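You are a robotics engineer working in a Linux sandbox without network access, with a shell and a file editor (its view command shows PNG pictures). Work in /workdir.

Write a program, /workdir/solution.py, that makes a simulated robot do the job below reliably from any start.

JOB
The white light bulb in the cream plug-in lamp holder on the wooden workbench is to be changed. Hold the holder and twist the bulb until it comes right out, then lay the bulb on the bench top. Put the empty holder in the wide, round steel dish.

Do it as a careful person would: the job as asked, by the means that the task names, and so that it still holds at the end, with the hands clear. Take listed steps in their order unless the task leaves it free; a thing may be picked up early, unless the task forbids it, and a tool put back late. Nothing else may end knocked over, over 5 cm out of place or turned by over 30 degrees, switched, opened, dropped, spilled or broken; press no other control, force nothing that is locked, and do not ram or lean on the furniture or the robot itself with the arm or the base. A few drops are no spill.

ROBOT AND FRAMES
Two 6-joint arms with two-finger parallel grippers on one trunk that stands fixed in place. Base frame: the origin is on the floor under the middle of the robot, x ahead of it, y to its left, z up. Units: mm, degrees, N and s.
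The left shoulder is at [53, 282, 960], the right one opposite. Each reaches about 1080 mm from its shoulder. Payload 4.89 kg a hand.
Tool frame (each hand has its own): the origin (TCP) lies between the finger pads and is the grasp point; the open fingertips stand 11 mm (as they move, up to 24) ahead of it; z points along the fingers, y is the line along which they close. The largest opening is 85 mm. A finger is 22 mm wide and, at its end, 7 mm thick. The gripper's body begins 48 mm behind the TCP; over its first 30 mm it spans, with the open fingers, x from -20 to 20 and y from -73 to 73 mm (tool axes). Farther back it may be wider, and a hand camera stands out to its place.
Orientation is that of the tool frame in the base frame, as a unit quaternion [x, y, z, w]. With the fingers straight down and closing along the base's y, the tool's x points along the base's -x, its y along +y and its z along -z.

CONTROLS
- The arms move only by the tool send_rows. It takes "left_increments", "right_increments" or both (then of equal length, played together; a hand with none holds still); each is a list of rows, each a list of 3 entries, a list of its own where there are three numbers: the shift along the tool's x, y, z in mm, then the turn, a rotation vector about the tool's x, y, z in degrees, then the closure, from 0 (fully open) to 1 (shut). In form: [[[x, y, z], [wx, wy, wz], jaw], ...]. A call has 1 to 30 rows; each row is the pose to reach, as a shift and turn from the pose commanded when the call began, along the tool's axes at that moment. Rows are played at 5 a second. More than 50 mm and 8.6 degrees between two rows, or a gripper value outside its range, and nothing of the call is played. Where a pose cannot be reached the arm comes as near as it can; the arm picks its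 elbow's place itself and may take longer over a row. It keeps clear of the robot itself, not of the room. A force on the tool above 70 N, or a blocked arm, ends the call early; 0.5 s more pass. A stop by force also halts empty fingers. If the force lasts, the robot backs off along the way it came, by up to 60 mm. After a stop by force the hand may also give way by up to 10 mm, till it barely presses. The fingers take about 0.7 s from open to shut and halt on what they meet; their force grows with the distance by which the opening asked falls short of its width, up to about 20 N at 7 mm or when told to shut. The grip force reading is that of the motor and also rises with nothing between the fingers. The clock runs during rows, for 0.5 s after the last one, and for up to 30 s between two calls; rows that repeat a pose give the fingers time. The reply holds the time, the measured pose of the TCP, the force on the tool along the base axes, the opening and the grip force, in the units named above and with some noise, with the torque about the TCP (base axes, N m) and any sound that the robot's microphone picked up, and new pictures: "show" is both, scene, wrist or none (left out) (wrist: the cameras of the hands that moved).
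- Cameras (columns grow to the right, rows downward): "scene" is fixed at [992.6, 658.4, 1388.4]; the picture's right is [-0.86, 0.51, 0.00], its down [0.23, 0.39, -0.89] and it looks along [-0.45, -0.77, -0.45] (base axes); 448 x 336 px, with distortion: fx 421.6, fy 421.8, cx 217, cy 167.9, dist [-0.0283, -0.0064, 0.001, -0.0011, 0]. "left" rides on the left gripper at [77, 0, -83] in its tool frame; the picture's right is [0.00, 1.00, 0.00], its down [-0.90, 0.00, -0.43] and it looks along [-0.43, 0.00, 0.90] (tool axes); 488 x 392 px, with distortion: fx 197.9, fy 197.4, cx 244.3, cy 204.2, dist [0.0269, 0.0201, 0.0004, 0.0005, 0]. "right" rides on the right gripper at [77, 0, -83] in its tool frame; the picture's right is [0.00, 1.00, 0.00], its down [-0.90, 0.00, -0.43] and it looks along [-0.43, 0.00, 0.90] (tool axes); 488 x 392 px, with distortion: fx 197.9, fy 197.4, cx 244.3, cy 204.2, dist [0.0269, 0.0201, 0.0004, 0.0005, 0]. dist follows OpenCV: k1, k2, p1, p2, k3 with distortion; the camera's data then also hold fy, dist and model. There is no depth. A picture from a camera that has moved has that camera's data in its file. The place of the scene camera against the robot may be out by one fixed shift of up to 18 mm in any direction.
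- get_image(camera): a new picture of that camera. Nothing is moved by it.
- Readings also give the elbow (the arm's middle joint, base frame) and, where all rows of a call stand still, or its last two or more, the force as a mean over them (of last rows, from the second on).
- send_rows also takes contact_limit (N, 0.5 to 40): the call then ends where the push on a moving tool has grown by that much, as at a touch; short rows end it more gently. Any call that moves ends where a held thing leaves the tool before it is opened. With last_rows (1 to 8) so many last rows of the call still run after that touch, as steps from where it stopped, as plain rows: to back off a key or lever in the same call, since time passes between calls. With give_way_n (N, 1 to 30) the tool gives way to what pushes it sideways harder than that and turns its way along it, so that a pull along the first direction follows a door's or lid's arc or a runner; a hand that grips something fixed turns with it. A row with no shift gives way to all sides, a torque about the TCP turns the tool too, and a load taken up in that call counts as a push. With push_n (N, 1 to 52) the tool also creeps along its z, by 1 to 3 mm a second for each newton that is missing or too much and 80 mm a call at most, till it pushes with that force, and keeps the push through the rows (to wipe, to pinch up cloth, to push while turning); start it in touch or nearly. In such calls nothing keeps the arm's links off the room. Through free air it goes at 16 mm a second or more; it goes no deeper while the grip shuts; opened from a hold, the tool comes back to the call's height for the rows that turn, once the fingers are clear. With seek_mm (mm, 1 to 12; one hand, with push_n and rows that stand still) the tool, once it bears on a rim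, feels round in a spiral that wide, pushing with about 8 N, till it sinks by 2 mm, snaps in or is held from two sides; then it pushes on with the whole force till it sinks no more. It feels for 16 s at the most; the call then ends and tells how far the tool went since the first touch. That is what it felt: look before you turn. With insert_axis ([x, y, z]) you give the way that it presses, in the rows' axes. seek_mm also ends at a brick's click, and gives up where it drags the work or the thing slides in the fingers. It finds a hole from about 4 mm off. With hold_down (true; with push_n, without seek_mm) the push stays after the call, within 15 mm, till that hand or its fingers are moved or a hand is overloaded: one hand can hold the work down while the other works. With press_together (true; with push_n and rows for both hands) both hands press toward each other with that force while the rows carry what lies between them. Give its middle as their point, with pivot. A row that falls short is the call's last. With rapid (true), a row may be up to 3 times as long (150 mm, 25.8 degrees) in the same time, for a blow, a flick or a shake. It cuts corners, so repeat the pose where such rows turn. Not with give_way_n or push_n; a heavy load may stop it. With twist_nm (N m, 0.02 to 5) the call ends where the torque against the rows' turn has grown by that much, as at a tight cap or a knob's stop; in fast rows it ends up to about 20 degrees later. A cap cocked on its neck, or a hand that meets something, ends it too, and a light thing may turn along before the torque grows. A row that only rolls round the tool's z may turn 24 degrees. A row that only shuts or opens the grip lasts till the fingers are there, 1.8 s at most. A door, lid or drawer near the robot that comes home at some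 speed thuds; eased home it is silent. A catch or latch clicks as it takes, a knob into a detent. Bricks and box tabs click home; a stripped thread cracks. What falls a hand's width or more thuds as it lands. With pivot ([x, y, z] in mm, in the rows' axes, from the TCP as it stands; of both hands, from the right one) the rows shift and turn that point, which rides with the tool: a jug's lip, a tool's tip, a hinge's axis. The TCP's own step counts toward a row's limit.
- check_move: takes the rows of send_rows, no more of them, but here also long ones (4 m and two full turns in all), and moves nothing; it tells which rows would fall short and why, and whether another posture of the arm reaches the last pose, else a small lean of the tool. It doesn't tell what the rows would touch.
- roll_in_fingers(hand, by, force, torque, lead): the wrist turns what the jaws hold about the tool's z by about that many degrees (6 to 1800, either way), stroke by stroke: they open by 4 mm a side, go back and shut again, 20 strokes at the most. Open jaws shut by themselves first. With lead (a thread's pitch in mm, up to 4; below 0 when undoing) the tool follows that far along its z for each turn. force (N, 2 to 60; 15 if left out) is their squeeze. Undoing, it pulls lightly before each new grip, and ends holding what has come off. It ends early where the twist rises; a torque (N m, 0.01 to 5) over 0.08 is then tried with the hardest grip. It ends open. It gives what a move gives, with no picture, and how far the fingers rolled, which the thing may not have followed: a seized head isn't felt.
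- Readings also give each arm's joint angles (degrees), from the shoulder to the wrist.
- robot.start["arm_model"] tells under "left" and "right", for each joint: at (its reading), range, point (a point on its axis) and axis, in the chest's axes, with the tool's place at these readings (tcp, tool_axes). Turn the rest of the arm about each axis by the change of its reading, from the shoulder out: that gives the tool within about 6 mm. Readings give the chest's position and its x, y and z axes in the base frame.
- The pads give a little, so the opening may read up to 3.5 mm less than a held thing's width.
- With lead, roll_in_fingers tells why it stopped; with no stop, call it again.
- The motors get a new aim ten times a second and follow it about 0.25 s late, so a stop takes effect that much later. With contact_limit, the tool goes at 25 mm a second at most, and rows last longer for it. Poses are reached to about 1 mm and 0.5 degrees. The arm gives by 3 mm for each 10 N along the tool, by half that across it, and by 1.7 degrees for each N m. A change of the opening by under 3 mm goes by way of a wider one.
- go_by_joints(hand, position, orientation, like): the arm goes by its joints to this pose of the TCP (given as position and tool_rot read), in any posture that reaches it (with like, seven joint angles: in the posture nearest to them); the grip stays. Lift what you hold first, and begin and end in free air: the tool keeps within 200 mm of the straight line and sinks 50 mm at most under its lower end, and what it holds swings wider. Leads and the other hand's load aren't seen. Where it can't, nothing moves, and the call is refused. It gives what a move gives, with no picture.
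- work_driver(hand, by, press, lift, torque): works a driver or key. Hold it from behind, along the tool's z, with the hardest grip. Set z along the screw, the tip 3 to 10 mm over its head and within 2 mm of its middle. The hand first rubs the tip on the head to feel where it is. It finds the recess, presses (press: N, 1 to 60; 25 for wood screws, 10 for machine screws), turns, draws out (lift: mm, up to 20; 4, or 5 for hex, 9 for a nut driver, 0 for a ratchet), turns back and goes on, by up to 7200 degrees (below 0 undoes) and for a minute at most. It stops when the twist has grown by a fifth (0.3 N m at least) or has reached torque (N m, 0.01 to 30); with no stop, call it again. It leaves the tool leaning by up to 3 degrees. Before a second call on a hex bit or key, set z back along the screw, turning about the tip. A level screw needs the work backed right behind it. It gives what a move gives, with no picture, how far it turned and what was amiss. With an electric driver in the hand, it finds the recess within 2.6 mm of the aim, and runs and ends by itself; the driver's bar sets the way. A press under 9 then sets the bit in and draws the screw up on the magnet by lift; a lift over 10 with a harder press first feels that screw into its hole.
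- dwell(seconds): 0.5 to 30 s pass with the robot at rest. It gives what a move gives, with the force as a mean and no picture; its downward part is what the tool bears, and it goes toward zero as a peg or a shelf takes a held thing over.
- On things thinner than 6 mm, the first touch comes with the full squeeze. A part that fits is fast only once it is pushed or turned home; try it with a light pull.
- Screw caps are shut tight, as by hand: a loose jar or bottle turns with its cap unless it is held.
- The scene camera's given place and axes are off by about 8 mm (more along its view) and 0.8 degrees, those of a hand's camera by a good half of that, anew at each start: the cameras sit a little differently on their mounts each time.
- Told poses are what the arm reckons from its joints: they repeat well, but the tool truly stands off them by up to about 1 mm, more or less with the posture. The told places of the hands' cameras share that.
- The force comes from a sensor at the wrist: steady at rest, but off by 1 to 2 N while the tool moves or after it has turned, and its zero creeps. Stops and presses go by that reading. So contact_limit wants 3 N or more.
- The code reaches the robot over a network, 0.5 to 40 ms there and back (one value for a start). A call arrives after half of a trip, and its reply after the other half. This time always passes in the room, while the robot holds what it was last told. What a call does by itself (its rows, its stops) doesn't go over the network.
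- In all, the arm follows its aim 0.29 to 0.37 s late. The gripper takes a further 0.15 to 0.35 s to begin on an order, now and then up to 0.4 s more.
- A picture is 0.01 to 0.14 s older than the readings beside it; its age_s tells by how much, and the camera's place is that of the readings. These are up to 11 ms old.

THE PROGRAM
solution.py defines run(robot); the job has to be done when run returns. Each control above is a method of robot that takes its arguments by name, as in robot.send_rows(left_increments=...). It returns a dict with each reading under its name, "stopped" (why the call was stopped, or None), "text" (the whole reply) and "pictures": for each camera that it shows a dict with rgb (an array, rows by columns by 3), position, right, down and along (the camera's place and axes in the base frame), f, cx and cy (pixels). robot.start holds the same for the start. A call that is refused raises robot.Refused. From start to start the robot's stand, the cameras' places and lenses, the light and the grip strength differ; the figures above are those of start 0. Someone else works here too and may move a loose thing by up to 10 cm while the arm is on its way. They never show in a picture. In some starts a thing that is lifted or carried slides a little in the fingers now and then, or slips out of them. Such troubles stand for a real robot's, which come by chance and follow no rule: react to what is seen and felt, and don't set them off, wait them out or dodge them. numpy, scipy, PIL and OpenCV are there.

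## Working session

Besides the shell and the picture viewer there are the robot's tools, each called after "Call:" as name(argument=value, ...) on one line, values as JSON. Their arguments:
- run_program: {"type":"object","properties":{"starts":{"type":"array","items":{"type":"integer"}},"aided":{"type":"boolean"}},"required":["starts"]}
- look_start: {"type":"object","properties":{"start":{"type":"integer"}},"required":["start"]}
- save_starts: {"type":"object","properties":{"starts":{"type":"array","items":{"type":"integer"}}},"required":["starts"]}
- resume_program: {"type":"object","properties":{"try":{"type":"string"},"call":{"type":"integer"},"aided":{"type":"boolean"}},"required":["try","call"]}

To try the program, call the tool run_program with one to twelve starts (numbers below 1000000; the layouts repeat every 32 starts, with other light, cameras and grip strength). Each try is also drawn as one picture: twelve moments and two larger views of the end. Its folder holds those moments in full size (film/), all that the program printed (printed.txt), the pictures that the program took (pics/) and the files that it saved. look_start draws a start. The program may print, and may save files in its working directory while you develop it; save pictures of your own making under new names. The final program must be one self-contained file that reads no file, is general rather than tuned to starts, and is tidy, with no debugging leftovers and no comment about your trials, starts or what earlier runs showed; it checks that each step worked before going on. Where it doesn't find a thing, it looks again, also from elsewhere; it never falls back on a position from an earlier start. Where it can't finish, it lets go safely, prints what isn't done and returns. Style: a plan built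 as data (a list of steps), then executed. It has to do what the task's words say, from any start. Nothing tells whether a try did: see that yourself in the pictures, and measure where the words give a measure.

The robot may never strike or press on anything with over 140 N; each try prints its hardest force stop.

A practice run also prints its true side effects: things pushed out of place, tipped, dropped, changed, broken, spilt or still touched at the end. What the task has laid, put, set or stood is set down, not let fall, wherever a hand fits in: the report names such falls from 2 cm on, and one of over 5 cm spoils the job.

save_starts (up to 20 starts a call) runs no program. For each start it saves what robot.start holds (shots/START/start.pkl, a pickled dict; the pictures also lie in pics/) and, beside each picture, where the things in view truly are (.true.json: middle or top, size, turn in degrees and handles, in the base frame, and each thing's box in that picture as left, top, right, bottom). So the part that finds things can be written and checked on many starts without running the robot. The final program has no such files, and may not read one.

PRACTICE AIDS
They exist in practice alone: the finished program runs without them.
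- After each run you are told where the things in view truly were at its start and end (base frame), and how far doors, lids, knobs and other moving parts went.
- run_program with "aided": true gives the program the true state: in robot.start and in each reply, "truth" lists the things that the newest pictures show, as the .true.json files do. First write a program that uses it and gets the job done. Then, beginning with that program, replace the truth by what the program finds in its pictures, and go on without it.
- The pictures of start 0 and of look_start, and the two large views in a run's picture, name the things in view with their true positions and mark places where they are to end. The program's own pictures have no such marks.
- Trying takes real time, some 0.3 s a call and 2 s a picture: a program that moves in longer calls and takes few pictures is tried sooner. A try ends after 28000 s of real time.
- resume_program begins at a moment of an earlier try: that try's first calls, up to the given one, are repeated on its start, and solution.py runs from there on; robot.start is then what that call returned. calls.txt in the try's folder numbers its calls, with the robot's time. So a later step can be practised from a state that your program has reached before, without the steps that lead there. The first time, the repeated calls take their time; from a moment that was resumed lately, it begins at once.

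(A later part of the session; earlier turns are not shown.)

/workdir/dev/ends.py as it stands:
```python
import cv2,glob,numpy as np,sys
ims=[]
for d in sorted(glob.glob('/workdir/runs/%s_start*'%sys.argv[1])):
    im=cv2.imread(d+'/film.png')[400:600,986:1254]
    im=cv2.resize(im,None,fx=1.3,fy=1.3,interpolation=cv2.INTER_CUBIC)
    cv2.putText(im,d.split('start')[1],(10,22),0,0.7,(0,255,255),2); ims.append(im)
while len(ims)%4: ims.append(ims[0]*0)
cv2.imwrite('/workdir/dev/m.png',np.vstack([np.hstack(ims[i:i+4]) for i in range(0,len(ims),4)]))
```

Call:
run_program(starts=[700001,700002,700003,700004,700005,700006,700007,700008,700009,700010,700011,700012])

```text
start 700001: the program ran to its end; ended at 243 s after 75 calls; force stops 0; side effects: none; picture: runs/048_start700001/film.png
truly, at the start (base frame, mm): plug-in lamp holder middle [973.0, 133.0, 901.0], turned 56.0 degrees; steel parts dish middle [930.0, -200.0, 901.0], turned 0.0 degrees
truly, at the end (base frame, mm): plug-in lamp holder middle [932.0, -199.0, 912.0], turned 88.0 degrees; steel parts dish middle [930.0, -200.0, 901.0], turned 0.0 degrees; order card middle [843.0, -350.0, 880.0], turned -96.0 degrees; order card middle [868.0, -510.0, 880.0], turned -86.0 degrees; sanding block middle [898.0, 510.0, 895.0], turned -20.0 degrees; light bulb middle [864.0, 194.0, 905.0], turned 47.0 degrees; ink pad middle [998.0, -380.0, 888.0], turned 0.0 degrees; rubber stamp middle [998.0, -510.0, 919.0], turned -85.0 degrees; bare pine moulding middle [1013.0, 350.0, 888.0], turned 90.0 degrees; vice jaw middle [783.0, 770.0, 950.0], slid to -0.0 (shut 0.0, open 80.0); vice screw bar middle [708.0, 770.0, 926.0], turned to -0.0 degrees (shut 0.0, open 200.0)
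truly, parts that move: vice jaw slides from 0 (shut) to 80 (open) mm: -0 at the start, -0 to -0 on the way, -0 at the end; vice screw bar turns from 0 (shut) to 200 (open) degrees: -0 at the start, -0 to -0 on the way, -0 at the end; parcel scale tare button slides from 0 (shut) to 2 (open) mm: -0 at the start, -0 to -0 on the way, -0 at the end; glass cleaner trigger turns from 0 (shut) to 20 (open) degrees: -0 at the start, -0 to -0 on the way, -0 at the end
Done: the bulb lies on the bench top and the empty holder is in the dish.

start 700002: the program ran to its end; ended at 242 s after 76 calls; force stops 0; side effects: none; picture: runs/048_start700002/film.png
truly, at the start (base frame, mm): plug-in lamp holder middle [923.0, 133.0, 901.0], turned 56.0 degrees; steel parts dish middle [880.0, -200.0, 901.0], turned 0.0 degrees; pencil middle [773.0, 30.0, 884.0], turned -82.0 degrees
truly, at the end (base frame, mm): plug-in lamp holder middle [881.0, -197.0, 912.0], turned 89.0 degrees; steel parts dish middle [880.0, -200.0, 901.0], turned 0.0 degrees; order card middle [793.0, -350.0, 880.0], turned -96.0 degrees; order card middle [818.0, -510.0, 880.0], turned -86.0 degrees; light bulb middle [817.0, 197.0, 905.0], turned 108.0 degrees; ink pad middle [948.0, -380.0, 888.0], turned 0.0 degrees; rubber stamp middle [948.0, -510.0, 919.0], turned -85.0 degrees; bare pine moulding middle [963.0, 350.0, 888.0], turned 90.0 degrees
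truly, parts that move: vice jaw slides from 0 (shut) to 80 (open) mm: -0 at the start, -0 to -0 on the way, -0 at the end; glass cleaner trigger turns from 0 (shut) to 20 (open) degrees: -0 at the start, -0 to -0 on the way, -0 at the end; parcel scale tare button slides from 0 (shut) to 2 (open) mm: -0 at the start, -0 to -0 on the way, -0 at the end; vice screw bar turns from 0 (shut) to 200 (open) degrees: -0 at the start, -0 to -0 on the way, -0 at the end
Done: the bulb lies on the bench top and the empty holder is in the dish.

start 700003: the program ran to its end; ended at 244 s after 75 calls; force stops 0; side effects: none; picture: runs/048_start700003/film.png
truly, at the start (base frame, mm): plug-in lamp holder middle [873.0, 133.0, 901.0], turned 56.0 degrees; steel parts dish middle [830.0, -200.0, 901.0], turned 0.0 degrees; order card middle [743.0, -350.0, 880.0], turned -96.0 degrees; pencil middle [723.0, 30.0, 884.0], turned -82.0 degrees
truly, at the end (base frame, mm): plug-in lamp holder middle [830.0, -190.0, 912.0], turned 148.0 degrees; steel parts dish middle [830.0, -200.0, 901.0], turned 0.0 degrees; order card middle [743.0, -350.0, 880.0], turned -96.0 degrees; order card middle [768.0, -510.0, 880.0], turned -86.0 degrees; light bulb middle [768.0, 202.0, 905.0], turned 111.0 degrees; ink pad middle [898.0, -380.0, 888.0], turned 0.0 degrees; rubber stamp middle [898.0, -510.0, 919.0], turned -85.0 degrees; bare pine moulding middle [913.0, 350.0, 888.0], turned 90.0 degrees
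truly, parts that move: left finishing bench drawer slides from 0 (shut) to 385 (open) mm: 0 at the start, 0 to 0 on the way, 0 at the end; vice jaw slides from 0 (shut) to 80 (open) mm: -0 at the start, -0 to -0 on the way, -0 at the end; right finishing bench drawer slides from 0 (shut) to 385 (open) mm: 0 at the start, 0 to 0 on the way, 0 at the end; glass cleaner trigger turns from 0 (shut) to 20 (open) degrees: -0 at the start, -0 to -0 on the way, -0 at the end; parcel scale tare button slides from 0 (shut) to 2 (open) mm: -0 at the start, -0 to -0 on the way, -0 at the end; vice screw bar turns from 0 (shut) to 200 (open) degrees: -0 at the start, -0 to -0 on the way, -0 at the end
Done: the bulb lies on the bench top and the empty holder is in the dish.

start 700004: the program ran to its end; ended at 244 s after 79 calls; force stops 0; side effects: none; picture: runs/048_start700004/film.png
truly, at the start (base frame, mm): plug-in lamp holder middle [973.0, 133.0, 901.0], turned 56.0 degrees; steel parts dish middle [930.0, -200.0, 901.0], turned 0.0 degrees
truly, at the end (base frame, mm): plug-in lamp holder middle [930.0, -200.0, 912.0], turned 76.0 degrees; steel parts dish middle [930.0, -200.0, 901.0], turned 0.0 degrees; order card middle [843.0, -350.0, 880.0], turned -96.0 degrees; order card middle [868.0, -510.0, 880.0], turned -86.0 degrees; sanding block middle [898.0, 510.0, 895.0], turned -20.0 degrees; light bulb middle [862.0, 189.0, 905.0], turned 74.0 degrees; rubber stamp middle [998.0, -510.0, 919.0], turned -85.0 degrees; ink pad middle [998.0, -380.0, 888.0], turned 0.0 degrees; bare pine moulding middle [1013.0, 350.0, 888.0], turned 90.0 degrees; vice jaw middle [783.0, 770.0, 950.0], slid to -0.0 (shut 0.0, open 80.0)
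truly, parts that move: vice jaw slides from 0 (shut) to 80 (open) mm: -0 at the start, -0 to -0 on the way, -0 at the end; vice screw bar turns from 0 (shut) to 200 (open) degrees: -0 at the start, -0 to -0 on the way, -0 at the end; glass cleaner trigger turns from 0 (shut) to 20 (open) degrees: -0 at the start, -0 to -0 on the way, -0 at the end
Done: the bulb lies on the bench top and the empty holder is in the dish.

start 700005: the program ran to its end; ended at 245 s after 76 calls; force stops 0; side effects: none; picture: runs/048_start700005/film.png
truly, at the start (base frame, mm): plug-in lamp holder middle [923.0, 133.0, 901.0], turned 56.0 degrees; steel parts dish middle [880.0, -200.0, 901.0], turned 0.0 degrees
truly, at the end (base frame, mm): plug-in lamp holder middle [878.0, -201.0, 912.0], turned 57.0 degrees; steel parts dish middle [880.0, -200.0, 901.0], turned 0.0 degrees; order card middle [793.0, -350.0, 880.0], turned -96.0 degrees; order card middle [818.0, -510.0, 880.0], turned -86.0 degrees; sanding block middle [848.0, 510.0, 895.0], turned -20.0 degrees; light bulb middle [815.0, 206.0, 905.0], turned 122.0 degrees; ink pad middle [948.0, -380.0, 888.0], turned 0.0 degrees; rubber stamp middle [948.0, -510.0, 919.0], turned -85.0 degrees; bare pine moulding middle [963.0, 350.0, 888.0], turned 90.0 degrees; vice jaw middle [733.0, 770.0, 950.0], slid to -0.0 (shut 0.0, open 80.0); vice screw bar middle [658.0, 770.0, 926.0], turned to -0.0 degrees (shut 0.0, open 200.0)
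truly, parts that move: vice jaw slides from 0 (shut) to 80 (open) mm: -0 at the start, -0 to -0 on the way, -0 at the end; parcel scale tare button slides from 0 (shut) to 2 (open) mm: -0 at the start, -0 to -0 on the way, -0 at the end; glass cleaner trigger turns from 0 (shut) to 20 (open) degrees: -0 at the start, -0 to -0 on the way, -0 at the end; vice screw bar turns from 0 (shut) to 200 (open) degrees: -0 at the start, -0 to -0 on the way, -0 at the end
Done: the bulb lies on the bench top and the empty holder is in the dish.

start 700006: the program ran to its end; ended at 243 s after 74 calls; force stops 0; side effects: none; picture: runs/048_start700006/film.png
truly, at the start (base frame, mm): plug-in lamp holder middle [873.0, 133.0, 901.0], turned 56.0 degrees; steel parts dish middle [830.0, -200.0, 901.0], turned 0.0 degrees; pencil middle [723.0, 30.0, 884.0], turned -82.0 degrees; order card middle [743.0, -350.0, 880.0], turned -96.0 degrees
truly, at the end (base frame, mm): plug-in lamp holder middle [834.0, -202.0, 912.0], turned 128.0 degrees; steel parts dish middle [830.0, -200.0, 901.0], turned 0.0 degrees; order card middle [743.0, -350.0, 880.0], turned -96.0 degrees; order card middle [768.0, -510.0, 880.0], turned -86.0 degrees; light bulb middle [770.0, 204.0, 905.0], turned 113.0 degrees; ink pad middle [898.0, -380.0, 888.0], turned 0.0 degrees; rubber stamp middle [898.0, -510.0, 919.0], turned -85.0 degrees; bare pine moulding middle [913.0, 350.0, 888.0], turned 90.0 degrees
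truly, parts that move: left finishing bench drawer slides from 0 (shut) to 385 (open) mm: 0 at the start, 0 to 0 on the way, 0 at the end; vice jaw slides from 0 (shut) to 80 (open) mm: -0 at the start, -0 to -0 on the way, -0 at the end; right finishing bench drawer slides from 0 (shut) to 385 (open) mm: 0 at the start, 0 to 0 on the way, 0 at the end; glass cleaner trigger turns from 0 (shut) to 20 (open) degrees: -0 at the start, -0 to -0 on the way, -0 at the end; parcel scale tare button slides from 0 (shut) to 2 (open) mm: -0 at the start, -0 to -0 on the way, -0 at the end; vice screw bar turns from 0 (shut) to 200 (open) degrees: -0 at the start, -0 to -0 on the way, -0 at the end
Done: the bulb lies on the bench top and the empty holder is in the dish.

start 700007: the program ran to its end; ended at 248 s after 76 calls; force stops 0; side effects: none; picture: runs/048_start700007/film.png
truly, at the start (base frame, mm): plug-in lamp holder middle [973.0, 133.0, 901.0], turned 56.0 degrees; steel parts dish middle [930.0, -200.0, 901.0], turned 0.0 degrees; sanding block middle [898.0, 510.0, 895.0], turned -20.0 degrees
truly, at the end (base frame, mm): plug-in lamp holder middle [931.0, -198.0, 912.0], turned 97.0 degrees; steel parts dish middle [930.0, -200.0, 901.0], turned 0.0 degrees; order card middle [843.0, -350.0, 880.0], turned -96.0 degrees; order card middle [868.0, -510.0, 880.0], turned -86.0 degrees; sanding block middle [898.0, 510.0, 895.0], turned -20.0 degrees; light bulb middle [869.0, 198.0, 905.0], turned 30.0 degrees; ink pad middle [998.0, -380.0, 888.0], turned 0.0 degrees; rubber stamp middle [998.0, -510.0, 919.0], turned -85.0 degrees; bare pine moulding middle [1013.0, 350.0, 888.0], turned 90.0 degrees; vice jaw middle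 [783.0, 770.0, 950.0], slid to -0.0 (shut 0.0, open 80.0); vice screw bar middle [708.0, 770.0, 926.0], turned to -0.0 degrees (shut 0.0, open 200.0)
truly, parts that move: vice jaw slides from 0 (shut) to 80 (open) mm: -0 at the start, -0 to -0 on the way, -0 at the end; vice screw bar turns from 0 (shut) to 200 (open) degrees: -0 at the start, -0 to -0 on the way, -0 at the end; glass cleaner trigger turns from 0 (shut) to 20 (open) degrees: -0 at the start, -0 to -0 on the way, -0 at the end
Done: the bulb lies on the bench top and the empty holder is in the dish.

start 700008: the program ran to its end; ended at 238 s after 74 calls; force stops 0; side effects: none; picture: runs/048_start700008/film.png
truly, at the start (base frame, mm): plug-in lamp holder middle [923.0, 133.0, 901.0], turned 56.0 degrees; steel parts dish middle [880.0, -200.0, 901.0], turned 0.0 degrees; order card middle [793.0, -350.0, 880.0], turned -96.0 degrees; pencil middle [773.0, 30.0, 884.0], turned -82.0 degrees
truly, at the end (base frame, mm): plug-in lamp holder middle [881.0, -196.0, 912.0], turned 78.0 degrees; steel parts dish middle [880.0, -200.0, 901.0], turned 0.0 degrees; order card middle [793.0, -350.0, 880.0], turned -96.0 degrees; order card middle [818.0, -510.0, 880.0], turned -86.0 degrees; light bulb middle [817.0, 231.0, 905.0], turned 111.0 degrees; ink pad middle [948.0, -380.0, 888.0], turned 0.0 degrees; rubber stamp middle [948.0, -510.0, 919.0], turned -85.0 degrees; bare pine moulding middle [963.0, 350.0, 888.0], turned 90.0 degrees
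truly, parts that move: vice jaw slides from 0 (shut) to 80 (open) mm: -0 at the start, -0 to -0 on the way, -0 at the end; glass cleaner trigger turns from 0 (shut) to 20 (open) degrees: -0 at the start, -0 to -0 on the way, -0 at the end; parcel scale tare button slides from 0 (shut) to 2 (open) mm: -0 at the start, -0 to -0 on the way, -0 at the end; right finishing bench drawer slides from 0 (shut) to 385 (open) mm: 0 at the start, 0 to 0 on the way, 0 at the end; vice screw bar turns from 0 (shut) to 200 (open) degrees: -0 at the start, -0 to -0 on the way, -0 at the end
Done: the bulb lies on the bench top and the empty holder is in the dish.

start 700009: the program ran to its end; ended at 242 s after 75 calls; force stops 0; side effects: none; picture: runs/048_start700009/film.png
truly, at the start (base frame, mm): plug-in lamp holder middle [873.0, 133.0, 901.0], turned 56.0 degrees; steel parts dish middle [830.0, -200.0, 901.0], turned 0.0 degrees; pencil middle [723.0, 30.0, 884.0], turned -82.0 degrees
truly, at the end (base frame, mm): plug-in lamp holder middle [830.0, -198.0, 912.0], turned 78.0 degrees; steel parts dish middle [830.0, -200.0, 901.0], turned 0.0 degrees; order card middle [743.0, -350.0, 880.0], turned -96.0 degrees; sanding block middle [798.0, 510.0, 895.0], turned -20.0 degrees; order card middle [768.0, -510.0, 880.0], turned -86.0 degrees; light bulb middle [768.0, 201.0, 905.0], turned 113.0 degrees; ink pad middle [898.0, -380.0, 888.0], turned 0.0 degrees; rubber stamp middle [898.0, -510.0, 919.0], turned -85.0 degrees; bare pine moulding middle [913.0, 350.0, 888.0], turned 90.0 degrees; vice jaw middle [683.0, 770.0, 950.0], slid to -0.0 (shut 0.0, open 80.0)
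truly, parts that move: left finishing bench drawer slides from 0 (shut) to 385 (open) mm: 0 at the start, 0 to 0 on the way, 0 at the end; vice jaw slides from 0 (shut) to 80 (open) mm: -0 at the start, -0 to -0 on the way, -0 at the end; glass cleaner trigger turns from 0 (shut) to 20 (open) degrees: -0 at the start, -0 to -0 on the way, -0 at the end; right finishing bench drawer slides from 0 (shut) to 385 (open) mm: 0 at the start, 0 to 0 on the way, 0 at the end; parcel scale tare button slides from 0 (shut) to 2 (open) mm: -0 at the start, -0 to -0 on the way, -0 at the end; vice screw bar turns from 0 (shut) to 200 (open) degrees: -0 at the start, -0 to -0 on the way, -0 at the end
Done: the bulb lies on the bench top and the empty holder is in the dish.

start 700010: the program ran to its end; ended at 243 s after 77 calls; force stops 0; side effects: none; picture: runs/048_start700010/film.png
truly, at the start (base frame, mm): plug-in lamp holder middle [973.0, 133.0, 901.0], turned 56.0 degrees; steel parts dish middle [930.0, -200.0, 901.0], turned 0.0 degrees; pencil middle [823.0, 30.0, 884.0], turned -82.0 degrees; order card middle [843.0, -350.0, 880.0], turned -96.0 degrees
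truly, at the end (base frame, mm): plug-in lamp holder middle [929.0, -200.0, 912.0], turned 78.0 degrees; steel parts dish middle [930.0, -200.0, 901.0], turned 0.0 degrees; order card middle [843.0, -350.0, 880.0], turned -96.0 degrees; order card middle [868.0, -510.0, 880.0], turned -86.0 degrees; light bulb middle [869.0, 202.0, 905.0], turned 26.0 degrees; rubber stamp middle [998.0, -510.0, 919.0], turned -85.0 degrees; ink pad middle [998.0, -380.0, 888.0], turned 0.0 degrees; bare pine moulding middle [1013.0, 350.0, 888.0], turned 90.0 degrees
truly, parts that move: vice jaw slides from 0 (shut) to 80 (open) mm: -0 at the start, -0 to -0 on the way, -0 at the end; vice screw bar turns from 0 (shut) to 200 (open) degrees: -0 at the start, -0 to -0 on the way, -0 at the end; glass cleaner trigger turns from 0 (shut) to 20 (open) degrees: -0 at the start, -0 to -0 on the way, -0 at the end
Done: the bulb lies on the bench top and the empty holder is in the dish.

start 700011: the program ran to its end; ended at 240 s after 74 calls; force stops 0; side effects: none; picture: runs/048_start700011/film.png
truly, at the start (base frame, mm): plug-in lamp holder middle [923.0, 133.0, 901.0], turned 56.0 degrees; steel parts dish middle [880.0, -200.0, 901.0], turned 0.0 degrees
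truly, at the end (base frame, mm): plug-in lamp holder middle [882.0, -197.0, 912.0], turned 57.0 degrees; steel parts dish middle [880.0, -200.0, 901.0], turned 0.0 degrees; order card middle [793.0, -350.0, 880.0], turned -96.0 degrees; sanding block middle [848.0, 510.0, 895.0], turned -20.0 degrees; order card middle [818.0, -510.0, 880.0], turned -86.0 degrees; light bulb middle [823.0, 214.0, 905.0], turned 91.0 degrees; rubber stamp middle [948.0, -510.0, 919.0], turned -85.0 degrees; ink pad middle [948.0, -380.0, 888.0], turned 0.0 degrees; bare pine moulding middle [963.0, 350.0, 888.0], turned 90.0 degrees; vice jaw middle [733.0, 770.0, 950.0], slid to -0.0 (shut 0.0, open 80.0); vice screw bar middle [658.0, 770.0, 926.0], turned to -0.0 degrees (shut 0.0, open 200.0)
truly, parts that move: vice jaw slides from 0 (shut) to 80 (open) mm: -0 at the start, -0 to -0 on the way, -0 at the end; parcel scale tare button slides from 0 (shut) to 2 (open) mm: -0 at the start, -0 to -0 on the way, -0 at the end; vice screw bar turns from 0 (shut) to 200 (open) degrees: -0 at the start, -0 to -0 on the way, -0 at the end
Done: the bulb lies on the bench top and the empty holder is in the dish.

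start 700012: the program ran to its end; ended at 244 s after 74 calls; force stops 0; side effects: none; picture: runs/048_start700012/film.png
truly, at the start (base frame, mm): plug-in lamp holder middle [873.0, 133.0, 901.0], turned 56.0 degrees; steel parts dish middle [830.0, -200.0, 901.0], turned 0.0 degrees; order card middle [743.0, -350.0, 880.0], turned -96.0 degrees; pencil middle [723.0, 30.0, 884.0], turned -82.0 degrees
truly, at the end (base frame, mm): plug-in lamp holder middle [829.0, -205.0, 912.0], turned 78.0 degrees; steel parts dish middle [830.0, -200.0, 901.0], turned 0.0 degrees; order card middle [743.0, -350.0, 880.0], turned -96.0 degrees; order card middle [768.0, -510.0, 880.0], turned -86.0 degrees; light bulb middle [771.0, 200.0, 905.0], turned 109.0 degrees; rubber stamp middle [898.0, -510.0, 919.0], turned -85.0 degrees; ink pad middle [898.0, -380.0, 888.0], turned 0.0 degrees; bare pine moulding middle [913.0, 350.0, 888.0], turned 90.0 degrees
truly, parts that move: left finishing bench drawer slides from 0 (shut) to 385 (open) mm: 0 at the start, 0 to 0 on the way, 0 at the end; vice jaw slides from 0 (shut) to 80 (open) mm: -0 at the start, -0 to -0 on the way, -0 at the end; glass cleaner trigger turns from 0 (shut) to 20 (open) degrees: -0 at the start, -0 to -0 on the way, -0 at the end; right finishing bench drawer slides from 0 (shut) to 385 (open) mm: 0 at the start, 0 to 0 on the way, 0 at the end; parcel scale tare button slides from 0 (shut) to 2 (open) mm: -0 at the start, -0 to -0 on the way, -0 at the end; vice screw bar turns from 0 (shut) to 200 (open) degrees: -0 at the start, -0 to -0 on the way, -0 at the end
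Done: the bulb lies on the bench top and the empty holder is in the dish.
```

```bash
cd /workdir && python3 dev/ends.py 048
```

```text
(no output)
```

View /workdir/dev/m.png

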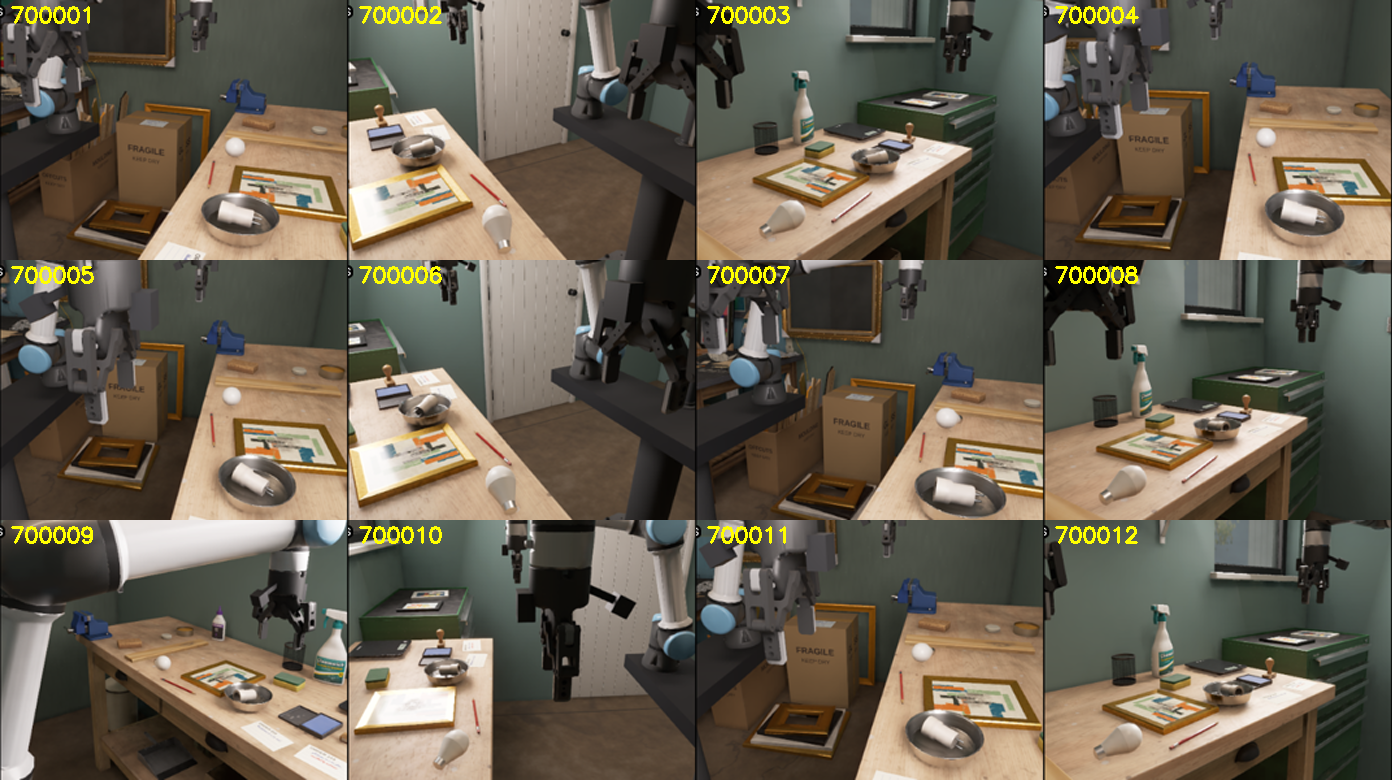

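Call:
run_program(starts=[3013,62345,811111,822222,833333,844444,855555,866666,877777,888888,899999,911110])

```text
start 3013: the program ran to its end; ended at 238 s after 74 calls; force stops 0; side effects: none; picture: runs/049_start3013/film.png
truly, at the start (base frame, mm): plug-in lamp holder middle [923.0, 133.0, 901.0], turned 56.0 degrees; steel parts dish middle [880.0, -200.0, 901.0], turned 0.0 degrees; pencil middle [773.0, 30.0, 884.0], turned -82.0 degrees; order card middle [793.0, -350.0, 880.0], turned -96.0 degrees
truly, at the end (base frame, mm): plug-in lamp holder middle [878.0, -202.0, 912.0], turned 58.0 degrees; steel parts dish middle [880.0, -200.0, 901.0], turned 0.0 degrees; order card middle [793.0, -350.0, 880.0], turned -96.0 degrees; order card middle [818.0, -510.0, 880.0], turned -86.0 degrees; sanding block middle [848.0, 510.0, 895.0], turned -20.0 degrees; light bulb middle [817.0, 199.0, 905.0], turned 112.0 degrees; rubber stamp middle [948.0, -510.0, 919.0], turned -85.0 degrees; ink pad middle [948.0, -380.0, 888.0], turned 0.0 degrees; bare pine moulding middle [963.0, 350.0, 888.0], turned 90.0 degrees; vice jaw middle [733.0, 770.0, 950.0], slid to -0.0 (shut 0.0, open 80.0); vice screw bar middle [658.0, 770.0, 926.0], turned to -0.0 degrees (shut 0.0, open 200.0)
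truly, parts that move: vice jaw slides from 0 (shut) to 80 (open) mm: -0 at the start, -0 to -0 on the way, -0 at the end; glass cleaner trigger turns from 0 (shut) to 20 (open) degrees: -0 at the start, -0 to -0 on the way, -0 at the end; parcel scale tare button slides from 0 (shut) to 2 (open) mm: -0 at the start, -0 to -0 on the way, -0 at the end; vice screw bar turns from 0 (shut) to 200 (open) degrees: -0 at the start, -0 to -0 on the way, -0 at the end
Done: the bulb lies on the bench top and the empty holder is in the dish.

start 62345: the program ran to its end; ended at 244 s after 75 calls; force stops 0; side effects: none; picture: runs/049_start62345/film.png
truly, at the start (base frame, mm): plug-in lamp holder middle [873.0, 133.0, 901.0], turned 56.0 degrees; steel parts dish middle [830.0, -200.0, 901.0], turned 0.0 degrees; order card middle [743.0, -350.0, 880.0], turned -96.0 degrees; pencil middle [723.0, 30.0, 884.0], turned -82.0 degrees
truly, at the end (base frame, mm): plug-in lamp holder middle [829.0, -202.0, 912.0], turned 78.0 degrees; steel parts dish middle [830.0, -200.0, 901.0], turned 0.0 degrees; order card middle [743.0, -350.0, 880.0], turned -96.0 degrees; order card middle [768.0, -510.0, 880.0], turned -86.0 degrees; light bulb middle [769.0, 201.0, 905.0], turned 109.0 degrees; rubber stamp middle [898.0, -510.0, 919.0], turned -85.0 degrees; ink pad middle [898.0, -380.0, 888.0], turned 0.0 degrees; bare pine moulding middle [913.0, 350.0, 888.0], turned 90.0 degrees
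truly, parts that move: left finishing bench drawer slides from 0 (shut) to 385 (open) mm: 0 at the start, 0 to 0 on the way, 0 at the end; vice jaw slides from 0 (shut) to 80 (open) mm: -0 at the start, -0 to -0 on the way, -0 at the end; right finishing bench drawer slides from 0 (shut) to 385 (open) mm: 0 at the start, 0 to 0 on the way, 0 at the end; glass cleaner trigger turns from 0 (shut) to 20 (open) degrees: -0 at the start, -0 to -0 on the way, -0 at the end; parcel scale tare button slides from 0 (shut) to 2 (open) mm: -0 at the start, -0 to -0 on the way, -0 at the end; vice screw bar turns from 0 (shut) to 200 (open) degrees: -0 at the start, -0 to -0 on the way, -0 at the end
Done: the bulb lies on the bench top and the empty holder is in the dish.

start 811111: the program ran to its end; ended at 244 s after 75 calls; force stops 0; side effects: none; picture: runs/049_start811111/film.png
truly, at the start (base frame, mm): plug-in lamp holder middle [973.0, 133.0, 901.0], turned 56.0 degrees; steel parts dish middle [930.0, -200.0, 901.0], turned 0.0 degrees; pencil middle [823.0, 30.0, 884.0], turned -82.0 degrees
truly, at the end (base frame, mm): plug-in lamp holder middle [932.0, -198.0, 912.0], turned 87.0 degrees; steel parts dish middle [930.0, -200.0, 901.0], turned 0.0 degrees; order card middle [843.0, -350.0, 880.0], turned -96.0 degrees; order card middle [868.0, -510.0, 880.0], turned -86.0 degrees; sanding block middle [898.0, 510.0, 895.0], turned -20.0 degrees; light bulb middle [869.0, 194.0, 905.0], turned 30.0 degrees; ink pad middle [998.0, -380.0, 888.0], turned 0.0 degrees; rubber stamp middle [998.0, -510.0, 919.0], turned -85.0 degrees; bare pine moulding middle [1013.0, 350.0, 888.0], turned 90.0 degrees; vice jaw middle [783.0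, 770.0, 950.0], slid to -0.0 (shut 0.0, open 80.0); vice screw bar middle [708.0, 770.0, 926.0], turned to -0.0 degrees (shut 0.0, open 200.0)
truly, parts that move: vice jaw slides from 0 (shut) to 80 (open) mm: -0 at the start, -0 to -0 on the way, -0 at the end; vice screw bar turns from 0 (shut) to 200 (open) degrees: -0 at the start, -0 to -0 on the way, -0 at the end; parcel scale tare button slides from 0 (shut) to 2 (open) mm: -0 at the start, -0 to -0 on the way, -0 at the end
Done: the bulb lies on the bench top and the empty holder is in the dish.

start 822222: the program ran to its end; ended at 247 s after 74 calls; force stops 0; side effects: none; picture: runs/049_start822222/film.png
truly, at the start (base frame, mm): plug-in lamp holder middle [923.0, 133.0, 901.0], turned 56.0 degrees; steel parts dish middle [880.0, -200.0, 901.0], turned 0.0 degrees; pencil middle [773.0, 30.0, 884.0], turned -82.0 degrees; order card middle [793.0, -350.0, 880.0], turned -96.0 degrees
truly, at the end (base frame, mm): plug-in lamp holder middle [880.0, -203.0, 912.0], turned 78.0 degrees; steel parts dish middle [880.0, -200.0, 901.0], turned 0.0 degrees; order card middle [793.0, -350.0, 880.0], turned -96.0 degrees; order card middle [818.0, -510.0, 880.0], turned -86.0 degrees; light bulb middle [813.0, 200.0, 905.0], turned 112.0 degrees; ink pad middle [948.0, -380.0, 888.0], turned 0.0 degrees; rubber stamp middle [948.0, -510.0, 919.0], turned -85.0 degrees; bare pine moulding middle [963.0, 350.0, 888.0], turned 90.0 degrees
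truly, parts that move: vice jaw slides from 0 (shut) to 80 (open) mm: -0 at the start, -0 to -0 on the way, -0 at the end; glass cleaner trigger turns from 0 (shut) to 20 (open) degrees: -0 at the start, -0 to -0 on the way, -0 at the end; parcel scale tare button slides from 0 (shut) to 2 (open) mm: -0 at the start, -0 to -0 on the way, -0 at the end; vice screw bar turns from 0 (shut) to 200 (open) degrees: -0 at the start, -0 to -0 on the way, -0 at the end
Done: the bulb lies on the bench top and the empty holder is in the dish.

start 833333: the program ran to its end; ended at 246 s after 75 calls; force stops 0; side effects: none; picture: runs/049_start833333/film.png
truly, at the start (base frame, mm): plug-in lamp holder middle [923.0, 133.0, 901.0], turned 56.0 degrees; steel parts dish middle [880.0, -200.0, 901.0], turned 0.0 degrees; pencil middle [773.0, 30.0, 884.0], turned -82.0 degrees; order card middle [793.0, -350.0, 880.0], turned -96.0 degrees
truly, at the end (base frame, mm): plug-in lamp holder middle [881.0, -199.0, 912.0], turned 88.0 degrees; steel parts dish middle [880.0, -200.0, 901.0], turned 0.0 degrees; order card middle [793.0, -350.0, 880.0], turned -96.0 degrees; order card middle [818.0, -510.0, 880.0], turned -86.0 degrees; sanding block middle [848.0, 510.0, 895.0], turned -20.0 degrees; light bulb middle [815.0, 203.0, 905.0], turned 112.0 degrees; ink pad middle [948.0, -380.0, 888.0], turned 0.0 degrees; rubber stamp middle [948.0, -510.0, 919.0], turned -85.0 degrees; bare pine moulding middle [963.0, 350.0, 888.0], turned 90.0 degrees; vice jaw middle [733.0, 770.0, 950.0], slid to -0.0 (shut 0.0, open 80.0); vice screw bar middle [658.0, 770.0, 926.0], turned to -0.0 degrees (shut 0.0, open 200.0)
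truly, parts that move: vice jaw slides from 0 (shut) to 80 (open) mm: -0 at the start, -0 to -0 on the way, -0 at the end; parcel scale tare button slides from 0 (shut) to 2 (open) mm: -0 at the start, -0 to -0 on the way, -0 at the end; vice screw bar turns from 0 (shut) to 200 (open) degrees: -0 at the start, -0 to -0 on the way, -0 at the end
Done: the bulb lies on the bench top and the empty holder is in the dish.

start 844444: the program ran to its end; ended at 249 s after 77 calls; force stops 0; side effects: none; picture: runs/049_start844444/film.png
truly, at the start (base frame, mm): plug-in lamp holder middle [923.0, 133.0, 901.0], turned 56.0 degrees; steel parts dish middle [880.0, -200.0, 901.0], turned 0.0 degrees; order card middle [793.0, -350.0, 880.0], turned -96.0 degrees; pencil middle [773.0, 30.0, 884.0], turned -82.0 degrees
truly, at the end (base frame, mm): plug-in lamp holder middle [881.0, -206.0, 912.0], turned 88.0 degrees; steel parts dish middle [880.0, -200.0, 901.0], turned 0.0 degrees; order card middle [793.0, -350.0, 880.0], turned -96.0 degrees; order card middle [818.0, -510.0, 880.0], turned -86.0 degrees; light bulb middle [814.0, 197.0, 905.0], turned 108.0 degrees; rubber stamp middle [948.0, -510.0, 919.0], turned -85.0 degrees; ink pad middle [948.0, -380.0, 888.0], turned 0.0 degrees
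truly, parts that move: vice jaw slides from 0 (shut) to 80 (open) mm: -0 at the start, -0 to -0 on the way, -0 at the end; glass cleaner trigger turns from 0 (shut) to 20 (open) degrees: -0 at the start, -0 to -0 on the way, -0 at the end; parcel scale tare button slides from 0 (shut) to 2 (open) mm: -0 at the start, -0 to -0 on the way, -0 at the end; vice screw bar turns from 0 (shut) to 200 (open) degrees: -0 at the start, -0 to -0 on the way, -0 at the end
Done: the bulb lies on the bench top and the empty holder is in the dish.

start 855555: the program ran to its end; ended at 251 s after 75 calls; force stops 0; side effects: none; picture: runs/049_start855555/film.png
truly, at the start (base frame, mm): plug-in lamp holder middle [873.0, 133.0, 901.0], turned 56.0 degrees; steel parts dish middle [830.0, -200.0, 901.0], turned 0.0 degrees
truly, at the end (base frame, mm): plug-in lamp holder middle [832.0, -200.0, 912.0], turned 79.0 degrees; steel parts dish middle [830.0, -200.0, 901.0], turned 0.0 degrees; order card middle [743.0, -350.0, 880.0], turned -96.0 degrees; order card middle [768.0, -510.0, 880.0], turned -86.0 degrees; light bulb middle [767.0, 199.0, 905.0], turned 111.0 degrees; ink pad middle [898.0, -380.0, 888.0], turned 0.0 degrees; rubber stamp middle [898.0, -510.0, 919.0], turned -85.0 degrees
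truly, parts that move: left finishing bench drawer slides from 0 (shut) to 385 (open) mm: 0 at the start, 0 to 0 on the way, 0 at the end; vice jaw slides from 0 (shut) to 80 (open) mm: -0 at the start, -0 to -0 on the way, -0 at the end; right finishing bench drawer slides from 0 (shut) to 385 (open) mm: 0 at the start, 0 to 0 on the way, 0 at the end; glass cleaner trigger turns from 0 (shut) to 20 (open) degrees: -0 at the start, -0 to -0 on the way, -0 at the end; parcel scale tare button slides from 0 (shut) to 2 (open) mm: -0 at the start, -0 to -0 on the way, -0 at the end; vice screw bar turns from 0 (shut) to 200 (open) degrees: -0 at the start, -0 to -0 on the way, -0 at the end
Done: the bulb lies on the bench top and the empty holder is in the dish.

start 866666: the program ran to its end; ended at 243 s after 76 calls; force stops 0; side effects: none; picture: runs/049_start866666/film.png
truly, at the start (base frame, mm): plug-in lamp holder middle [973.0, 133.0, 901.0], turned 56.0 degrees; steel parts dish middle [930.0, -200.0, 901.0], turned 0.0 degrees
truly, at the end (base frame, mm): plug-in lamp holder middle [931.0, -200.0, 912.0], turned 98.0 degrees; steel parts dish middle [930.0, -200.0, 901.0], turned 0.0 degrees; order card middle [843.0, -350.0, 880.0], turned -96.0 degrees; order card middle [868.0, -510.0, 880.0], turned -86.0 degrees; sanding block middle [898.0, 510.0, 895.0], turned -20.0 degrees; light bulb middle [867.0, 197.0, 905.0], turned 29.0 degrees; rubber stamp middle [998.0, -510.0, 919.0], turned -85.0 degrees; ink pad middle [998.0, -380.0, 888.0], turned 0.0 degrees; bare pine moulding middle [1013.0, 350.0, 888.0], turned 90.0 degrees; vice jaw middle [783.0, 770.0, 950.0], slid to -0.0 (shut 0.0, open 80.0)
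truly, parts that move: vice jaw slides from 0 (shut) to 80 (open) mm: -0 at the start, -0 to -0 on the way, -0 at the end; vice screw bar turns from 0 (shut) to 200 (open) degrees: -0 at the start, -0 to -0 on the way, -0 at the end; glass cleaner trigger turns from 0 (shut) to 20 (open) degrees: -0 at the start, -0 to -0 on the way, -0 at the end; parcel scale tare button slides from 0 (shut) to 2 (open) mm: -0 at the start, -0 to -0 on the way, -0 at the end
Done: the bulb lies on the bench top and the empty holder is in the dish.

start 877777: the program ran to its end; ended at 284 s after 91 calls; force stops 0; side effects: none; picture: runs/049_start877777/film.png
truly, at the start (base frame, mm): plug-in lamp holder middle [973.0, 133.0, 901.0], turned 56.0 degrees; steel parts dish middle [930.0, -200.0, 901.0], turned 0.0 degrees
truly, at the end (base frame, mm): plug-in lamp holder middle [932.0, -208.0, 912.0], turned 104.0 degrees; steel parts dish middle [930.0, -200.0, 901.0], turned 0.0 degrees; order card middle [843.0, -350.0, 880.0], turned -96.0 degrees; order card middle [868.0, -510.0, 880.0], turned -86.0 degrees; sanding block middle [898.0, 510.0, 895.0], turned -20.0 degrees; light bulb middle [861.0, 194.0, 905.0], turned 141.0 degrees; ink pad middle [998.0, -380.0, 888.0], turned 0.0 degrees; rubber stamp middle [998.0, -510.0, 919.0], turned -85.0 degrees; bare pine moulding middle [1013.0, 350.0, 888.0], turned 90.0 degrees; vice jaw middle [783.0, 770.0, 950.0], slid to -0.0 (shut 0.0, open 80.0)
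truly, parts that move: vice jaw slides from 0 (shut) to 80 (open) mm: -0 at the start, -0 to -0 on the way, -0 at the end; vice screw bar turns from 0 (shut) to 200 (open) degrees: -0 at the start, -0 to -0 on the way, -0 at the end; glass cleaner trigger turns from 0 (shut) to 20 (open) degrees: -0 at the start, -0 to -0 on the way, -0 at the end; parcel scale tare button slides from 0 (shut) to 2 (open) mm: -0 at the start, -0 to -0 on the way, -0 at the end
take the lamp by its holder: the lamp is gone from the left hand
recover: the left hand was stopped: stopped in row 1 (left hand): the held thing left the tool; the commanded pose is now the measured one
Done: the bulb lies on the bench top and the empty holder is in the dish.

start 888888: the program ran to its end; ended at 239 s after 74 calls; force stops 0; side effects: none; picture: runs/049_start888888/film.png
truly, at the start (base frame, mm): plug-in lamp holder middle [923.0, 133.0, 901.0], turned 56.0 degrees; steel parts dish middle [880.0, -200.0, 901.0], turned 0.0 degrees; order card middle [793.0, -350.0, 880.0], turned -96.0 degrees; pencil middle [773.0, 30.0, 884.0], turned -82.0 degrees
truly, at the end (base frame, mm): plug-in lamp holder middle [878.0, -200.0, 912.0], turned 58.0 degrees; steel parts dish middle [880.0, -200.0, 901.0], turned 0.0 degrees; order card middle [793.0, -350.0, 880.0], turned -96.0 degrees; order card middle [818.0, -510.0, 880.0], turned -86.0 degrees; light bulb middle [818.0, 215.0, 905.0], turned 112.0 degrees; ink pad middle [948.0, -380.0, 888.0], turned 0.0 degrees; rubber stamp middle [948.0, -510.0, 919.0], turned -85.0 degrees; bare pine moulding middle [963.0, 350.0, 888.0], turned 90.0 degrees
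truly, parts that move: vice jaw slides from 0 (shut) to 80 (open) mm: -0 at the start, -0 to -0 on the way, -0 at the end; glass cleaner trigger turns from 0 (shut) to 20 (open) degrees: -0 at the start, -0 to -0 on the way, -0 at the end; parcel scale tare button slides from 0 (shut) to 2 (open) mm: -0 at the start, -0 to -0 on the way, -0 at the end; vice screw bar turns from 0 (shut) to 200 (open) degrees: -0 at the start, -0 to -0 on the way, -0 at the end
Done: the bulb lies on the bench top and the empty holder is in the dish.

start 899999: the program ran to its end; ended at 246 s after 75 calls; force stops 0; side effects: none; picture: runs/049_start899999/film.png
truly, at the start (base frame, mm): plug-in lamp holder middle [923.0, 133.0, 901.0], turned 56.0 degrees; steel parts dish middle [880.0, -200.0, 901.0], turned 0.0 degrees; pencil middle [773.0, 30.0, 884.0], turned -82.0 degrees
truly, at the end (base frame, mm): plug-in lamp holder middle [881.0, -202.0, 912.0], turned 87.0 degrees; steel parts dish middle [880.0, -200.0, 901.0], turned 0.0 degrees; order card middle [793.0, -350.0, 880.0], turned -96.0 degrees; order card middle [818.0, -510.0, 880.0], turned -86.0 degrees; light bulb middle [816.0, 213.0, 905.0], turned 113.0 degrees; ink pad middle [948.0, -380.0, 888.0], turned 0.0 degrees; rubber stamp middle [948.0, -510.0, 919.0], turned -85.0 degrees; bare pine moulding middle [963.0, 350.0, 888.0], turned 90.0 degrees
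truly, parts that move: vice jaw slides from 0 (shut) to 80 (open) mm: -0 at the start, -0 to -0 on the way, -0 at the end; parcel scale tare button slides from 0 (shut) to 2 (open) mm: -0 at the start, -0 to -0 on the way, -0 at the end; glass cleaner trigger turns from 0 (shut) to 20 (open) degrees: -0 at the start, -0 to -0 on the way, -0 at the end; vice screw bar turns from 0 (shut) to 200 (open) degrees: -0 at the start, -0 to -0 on the way, -0 at the end
Done: the bulb lies on the bench top and the empty holder is in the dish.

start 911110: the program ran to its end; ended at 292 s after 92 calls; force stops 0; side effects: none; picture: runs/049_start911110/film.png
truly, at the start (base frame, mm): plug-in lamp holder middle [873.0, 133.0, 901.0], turned 56.0 degrees; steel parts dish middle [830.0, -200.0, 901.0], turned 0.0 degrees; pencil middle [723.0, 30.0, 884.0], turned -82.0 degrees; order card middle [743.0, -350.0, 880.0], turned -96.0 degrees
truly, at the end (base frame, mm): plug-in lamp holder middle [830.0, -203.0, 912.0], turned 88.0 degrees; steel parts dish middle [830.0, -200.0, 901.0], turned 0.0 degrees; order card middle [743.0, -350.0, 880.0], turned -96.0 degrees; order card middle [768.0, -510.0, 880.0], turned -86.0 degrees; light bulb middle [769.0, 197.0, 905.0], turned 108.0 degrees; ink pad middle [898.0, -380.0, 888.0], turned 0.0 degrees; rubber stamp middle [898.0, -510.0, 919.0], turned -85.0 degrees; bare pine moulding middle [913.0, 350.0, 888.0], turned 90.0 degrees
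truly, parts that move: left finishing bench drawer slides from 0 (shut) to 385 (open) mm: 0 at the start, 0 to 0 on the way, 0 at the end; vice jaw slides from 0 (shut) to 80 (open) mm: -0 at the start, -0 to -0 on the way, -0 at the end; glass cleaner trigger turns from 0 (shut) to 20 (open) degrees: -0 at the start, -0 to -0 on the way, -0 at the end; right finishing bench drawer slides from 0 (shut) to 385 (open) mm: 0 at the start, 0 to 0 on the way, 0 at the end; parcel scale tare button slides from 0 (shut) to 2 (open) mm: -0 at the start, -0 to -0 on the way, -0 at the end; vice screw bar turns from 0 (shut) to 200 (open) degrees: -0 at the start, -0 to -0 on the way, -0 at the end
twist the bulb right out: the lamp is gone from the left hand
Done: the bulb lies on the bench top and the empty holder is in the dish.
```

```bash
cd /workdir && python3 dev/ends.py 049; cmp solution.py dev/solution_clean_v5.py && cmp solution.py runs/049_start911110/solution.py && echo same; python3 - <<'E'
import cv2,glob,numpy as np
R=[]
for s in (877777,911110):
    fs=sorted(glob.glob(f'/workdir/runs/049_start{s}/film/*.png'))[2:7]
    row=[]
    for f in fs:
        im=cv2.resize(cv2.imread(f),(278,208)); cv2.putText(im,f'{s} '+f.split('_')[-1][:-4],(5,16),0,0.5,(0,255,255),1); row.append(im)
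    R.append(np.hstack(row))
cv2.imwrite('/workdir/dev/m1.png',np.vstack(R))
E
```

```text
same
```

View /workdir/dev/m.png

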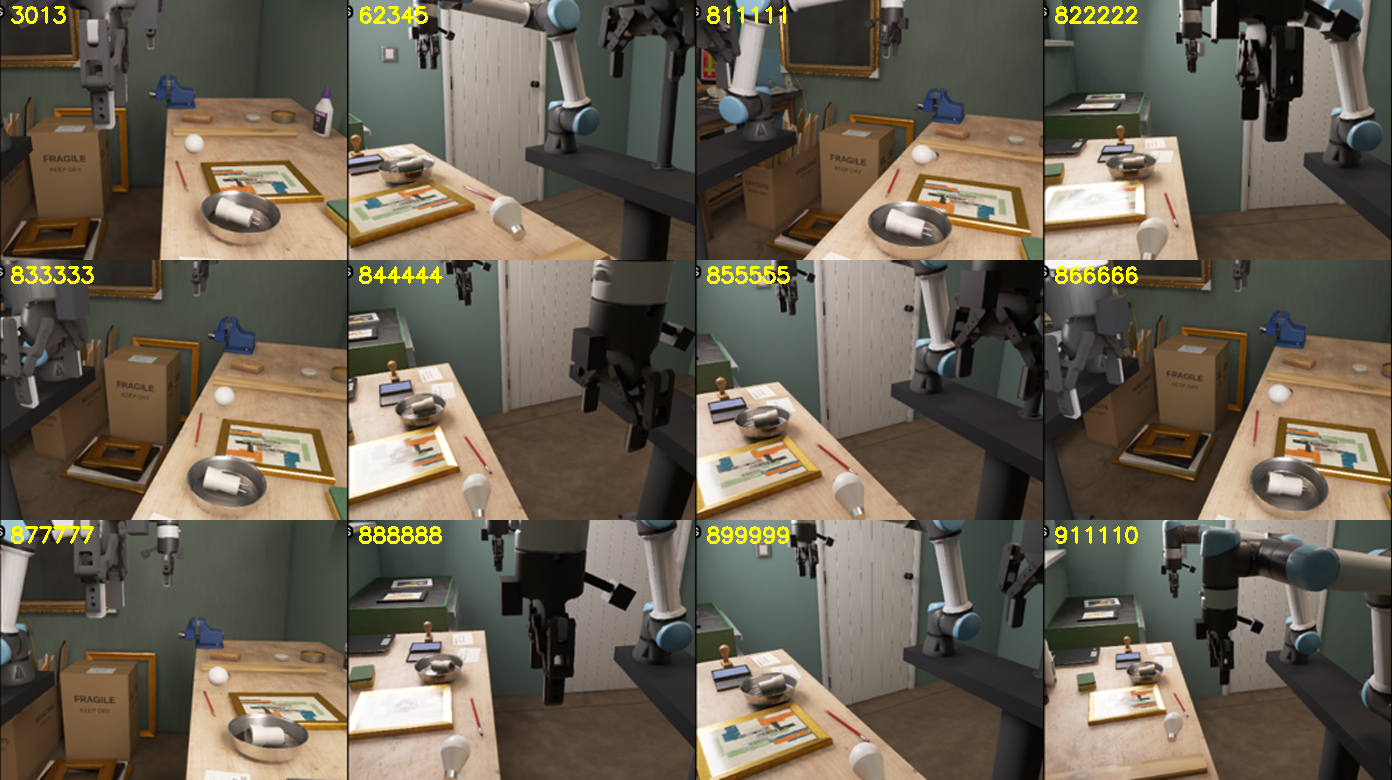

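View /workdir/dev/m1.png

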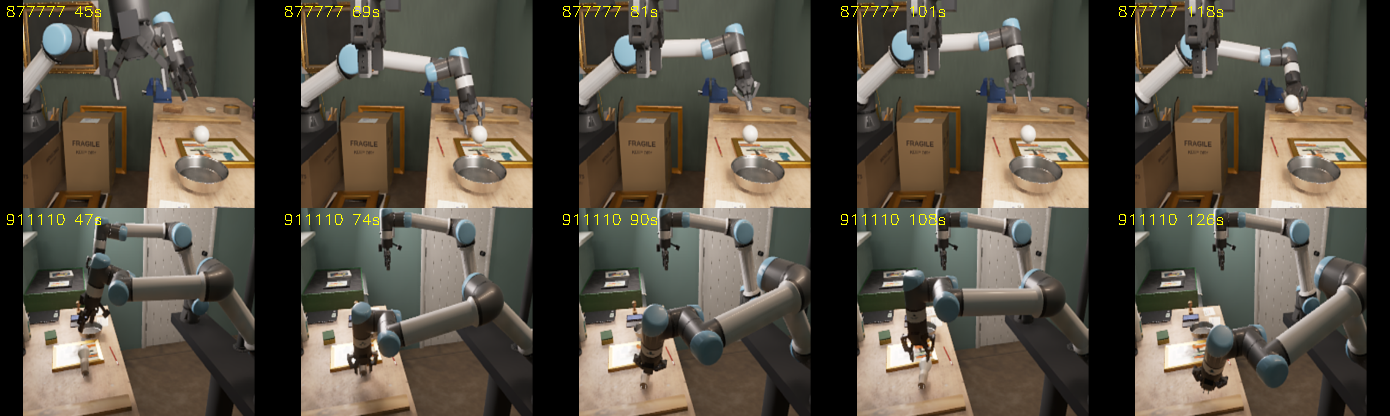

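```bash
cd /workdir && cmp solution.py dev/solution_clean_v5.py && echo "identical to tested build" && python3 -c "import ast;ast.parse(open('solution.py').read());print('parses')" && wc -l solution.py && grep -nE "truth|open\(|pickle|np\.load|imread|imwrite|\.save\(" solution.py; grep -nE "^(import|from) " solution.py; ls runs | tail -3
```

```text
identical to tested build
parses
1598 solution.py
12:from dataclasses import dataclass
13:from itertools import product
14:from typing import Callable
16:import cv2
17:import numpy as np
18:from scipy import ndimage
19:from scipy.spatial.transform import Rotation
049_start888888
049_start899999
049_start911110
```

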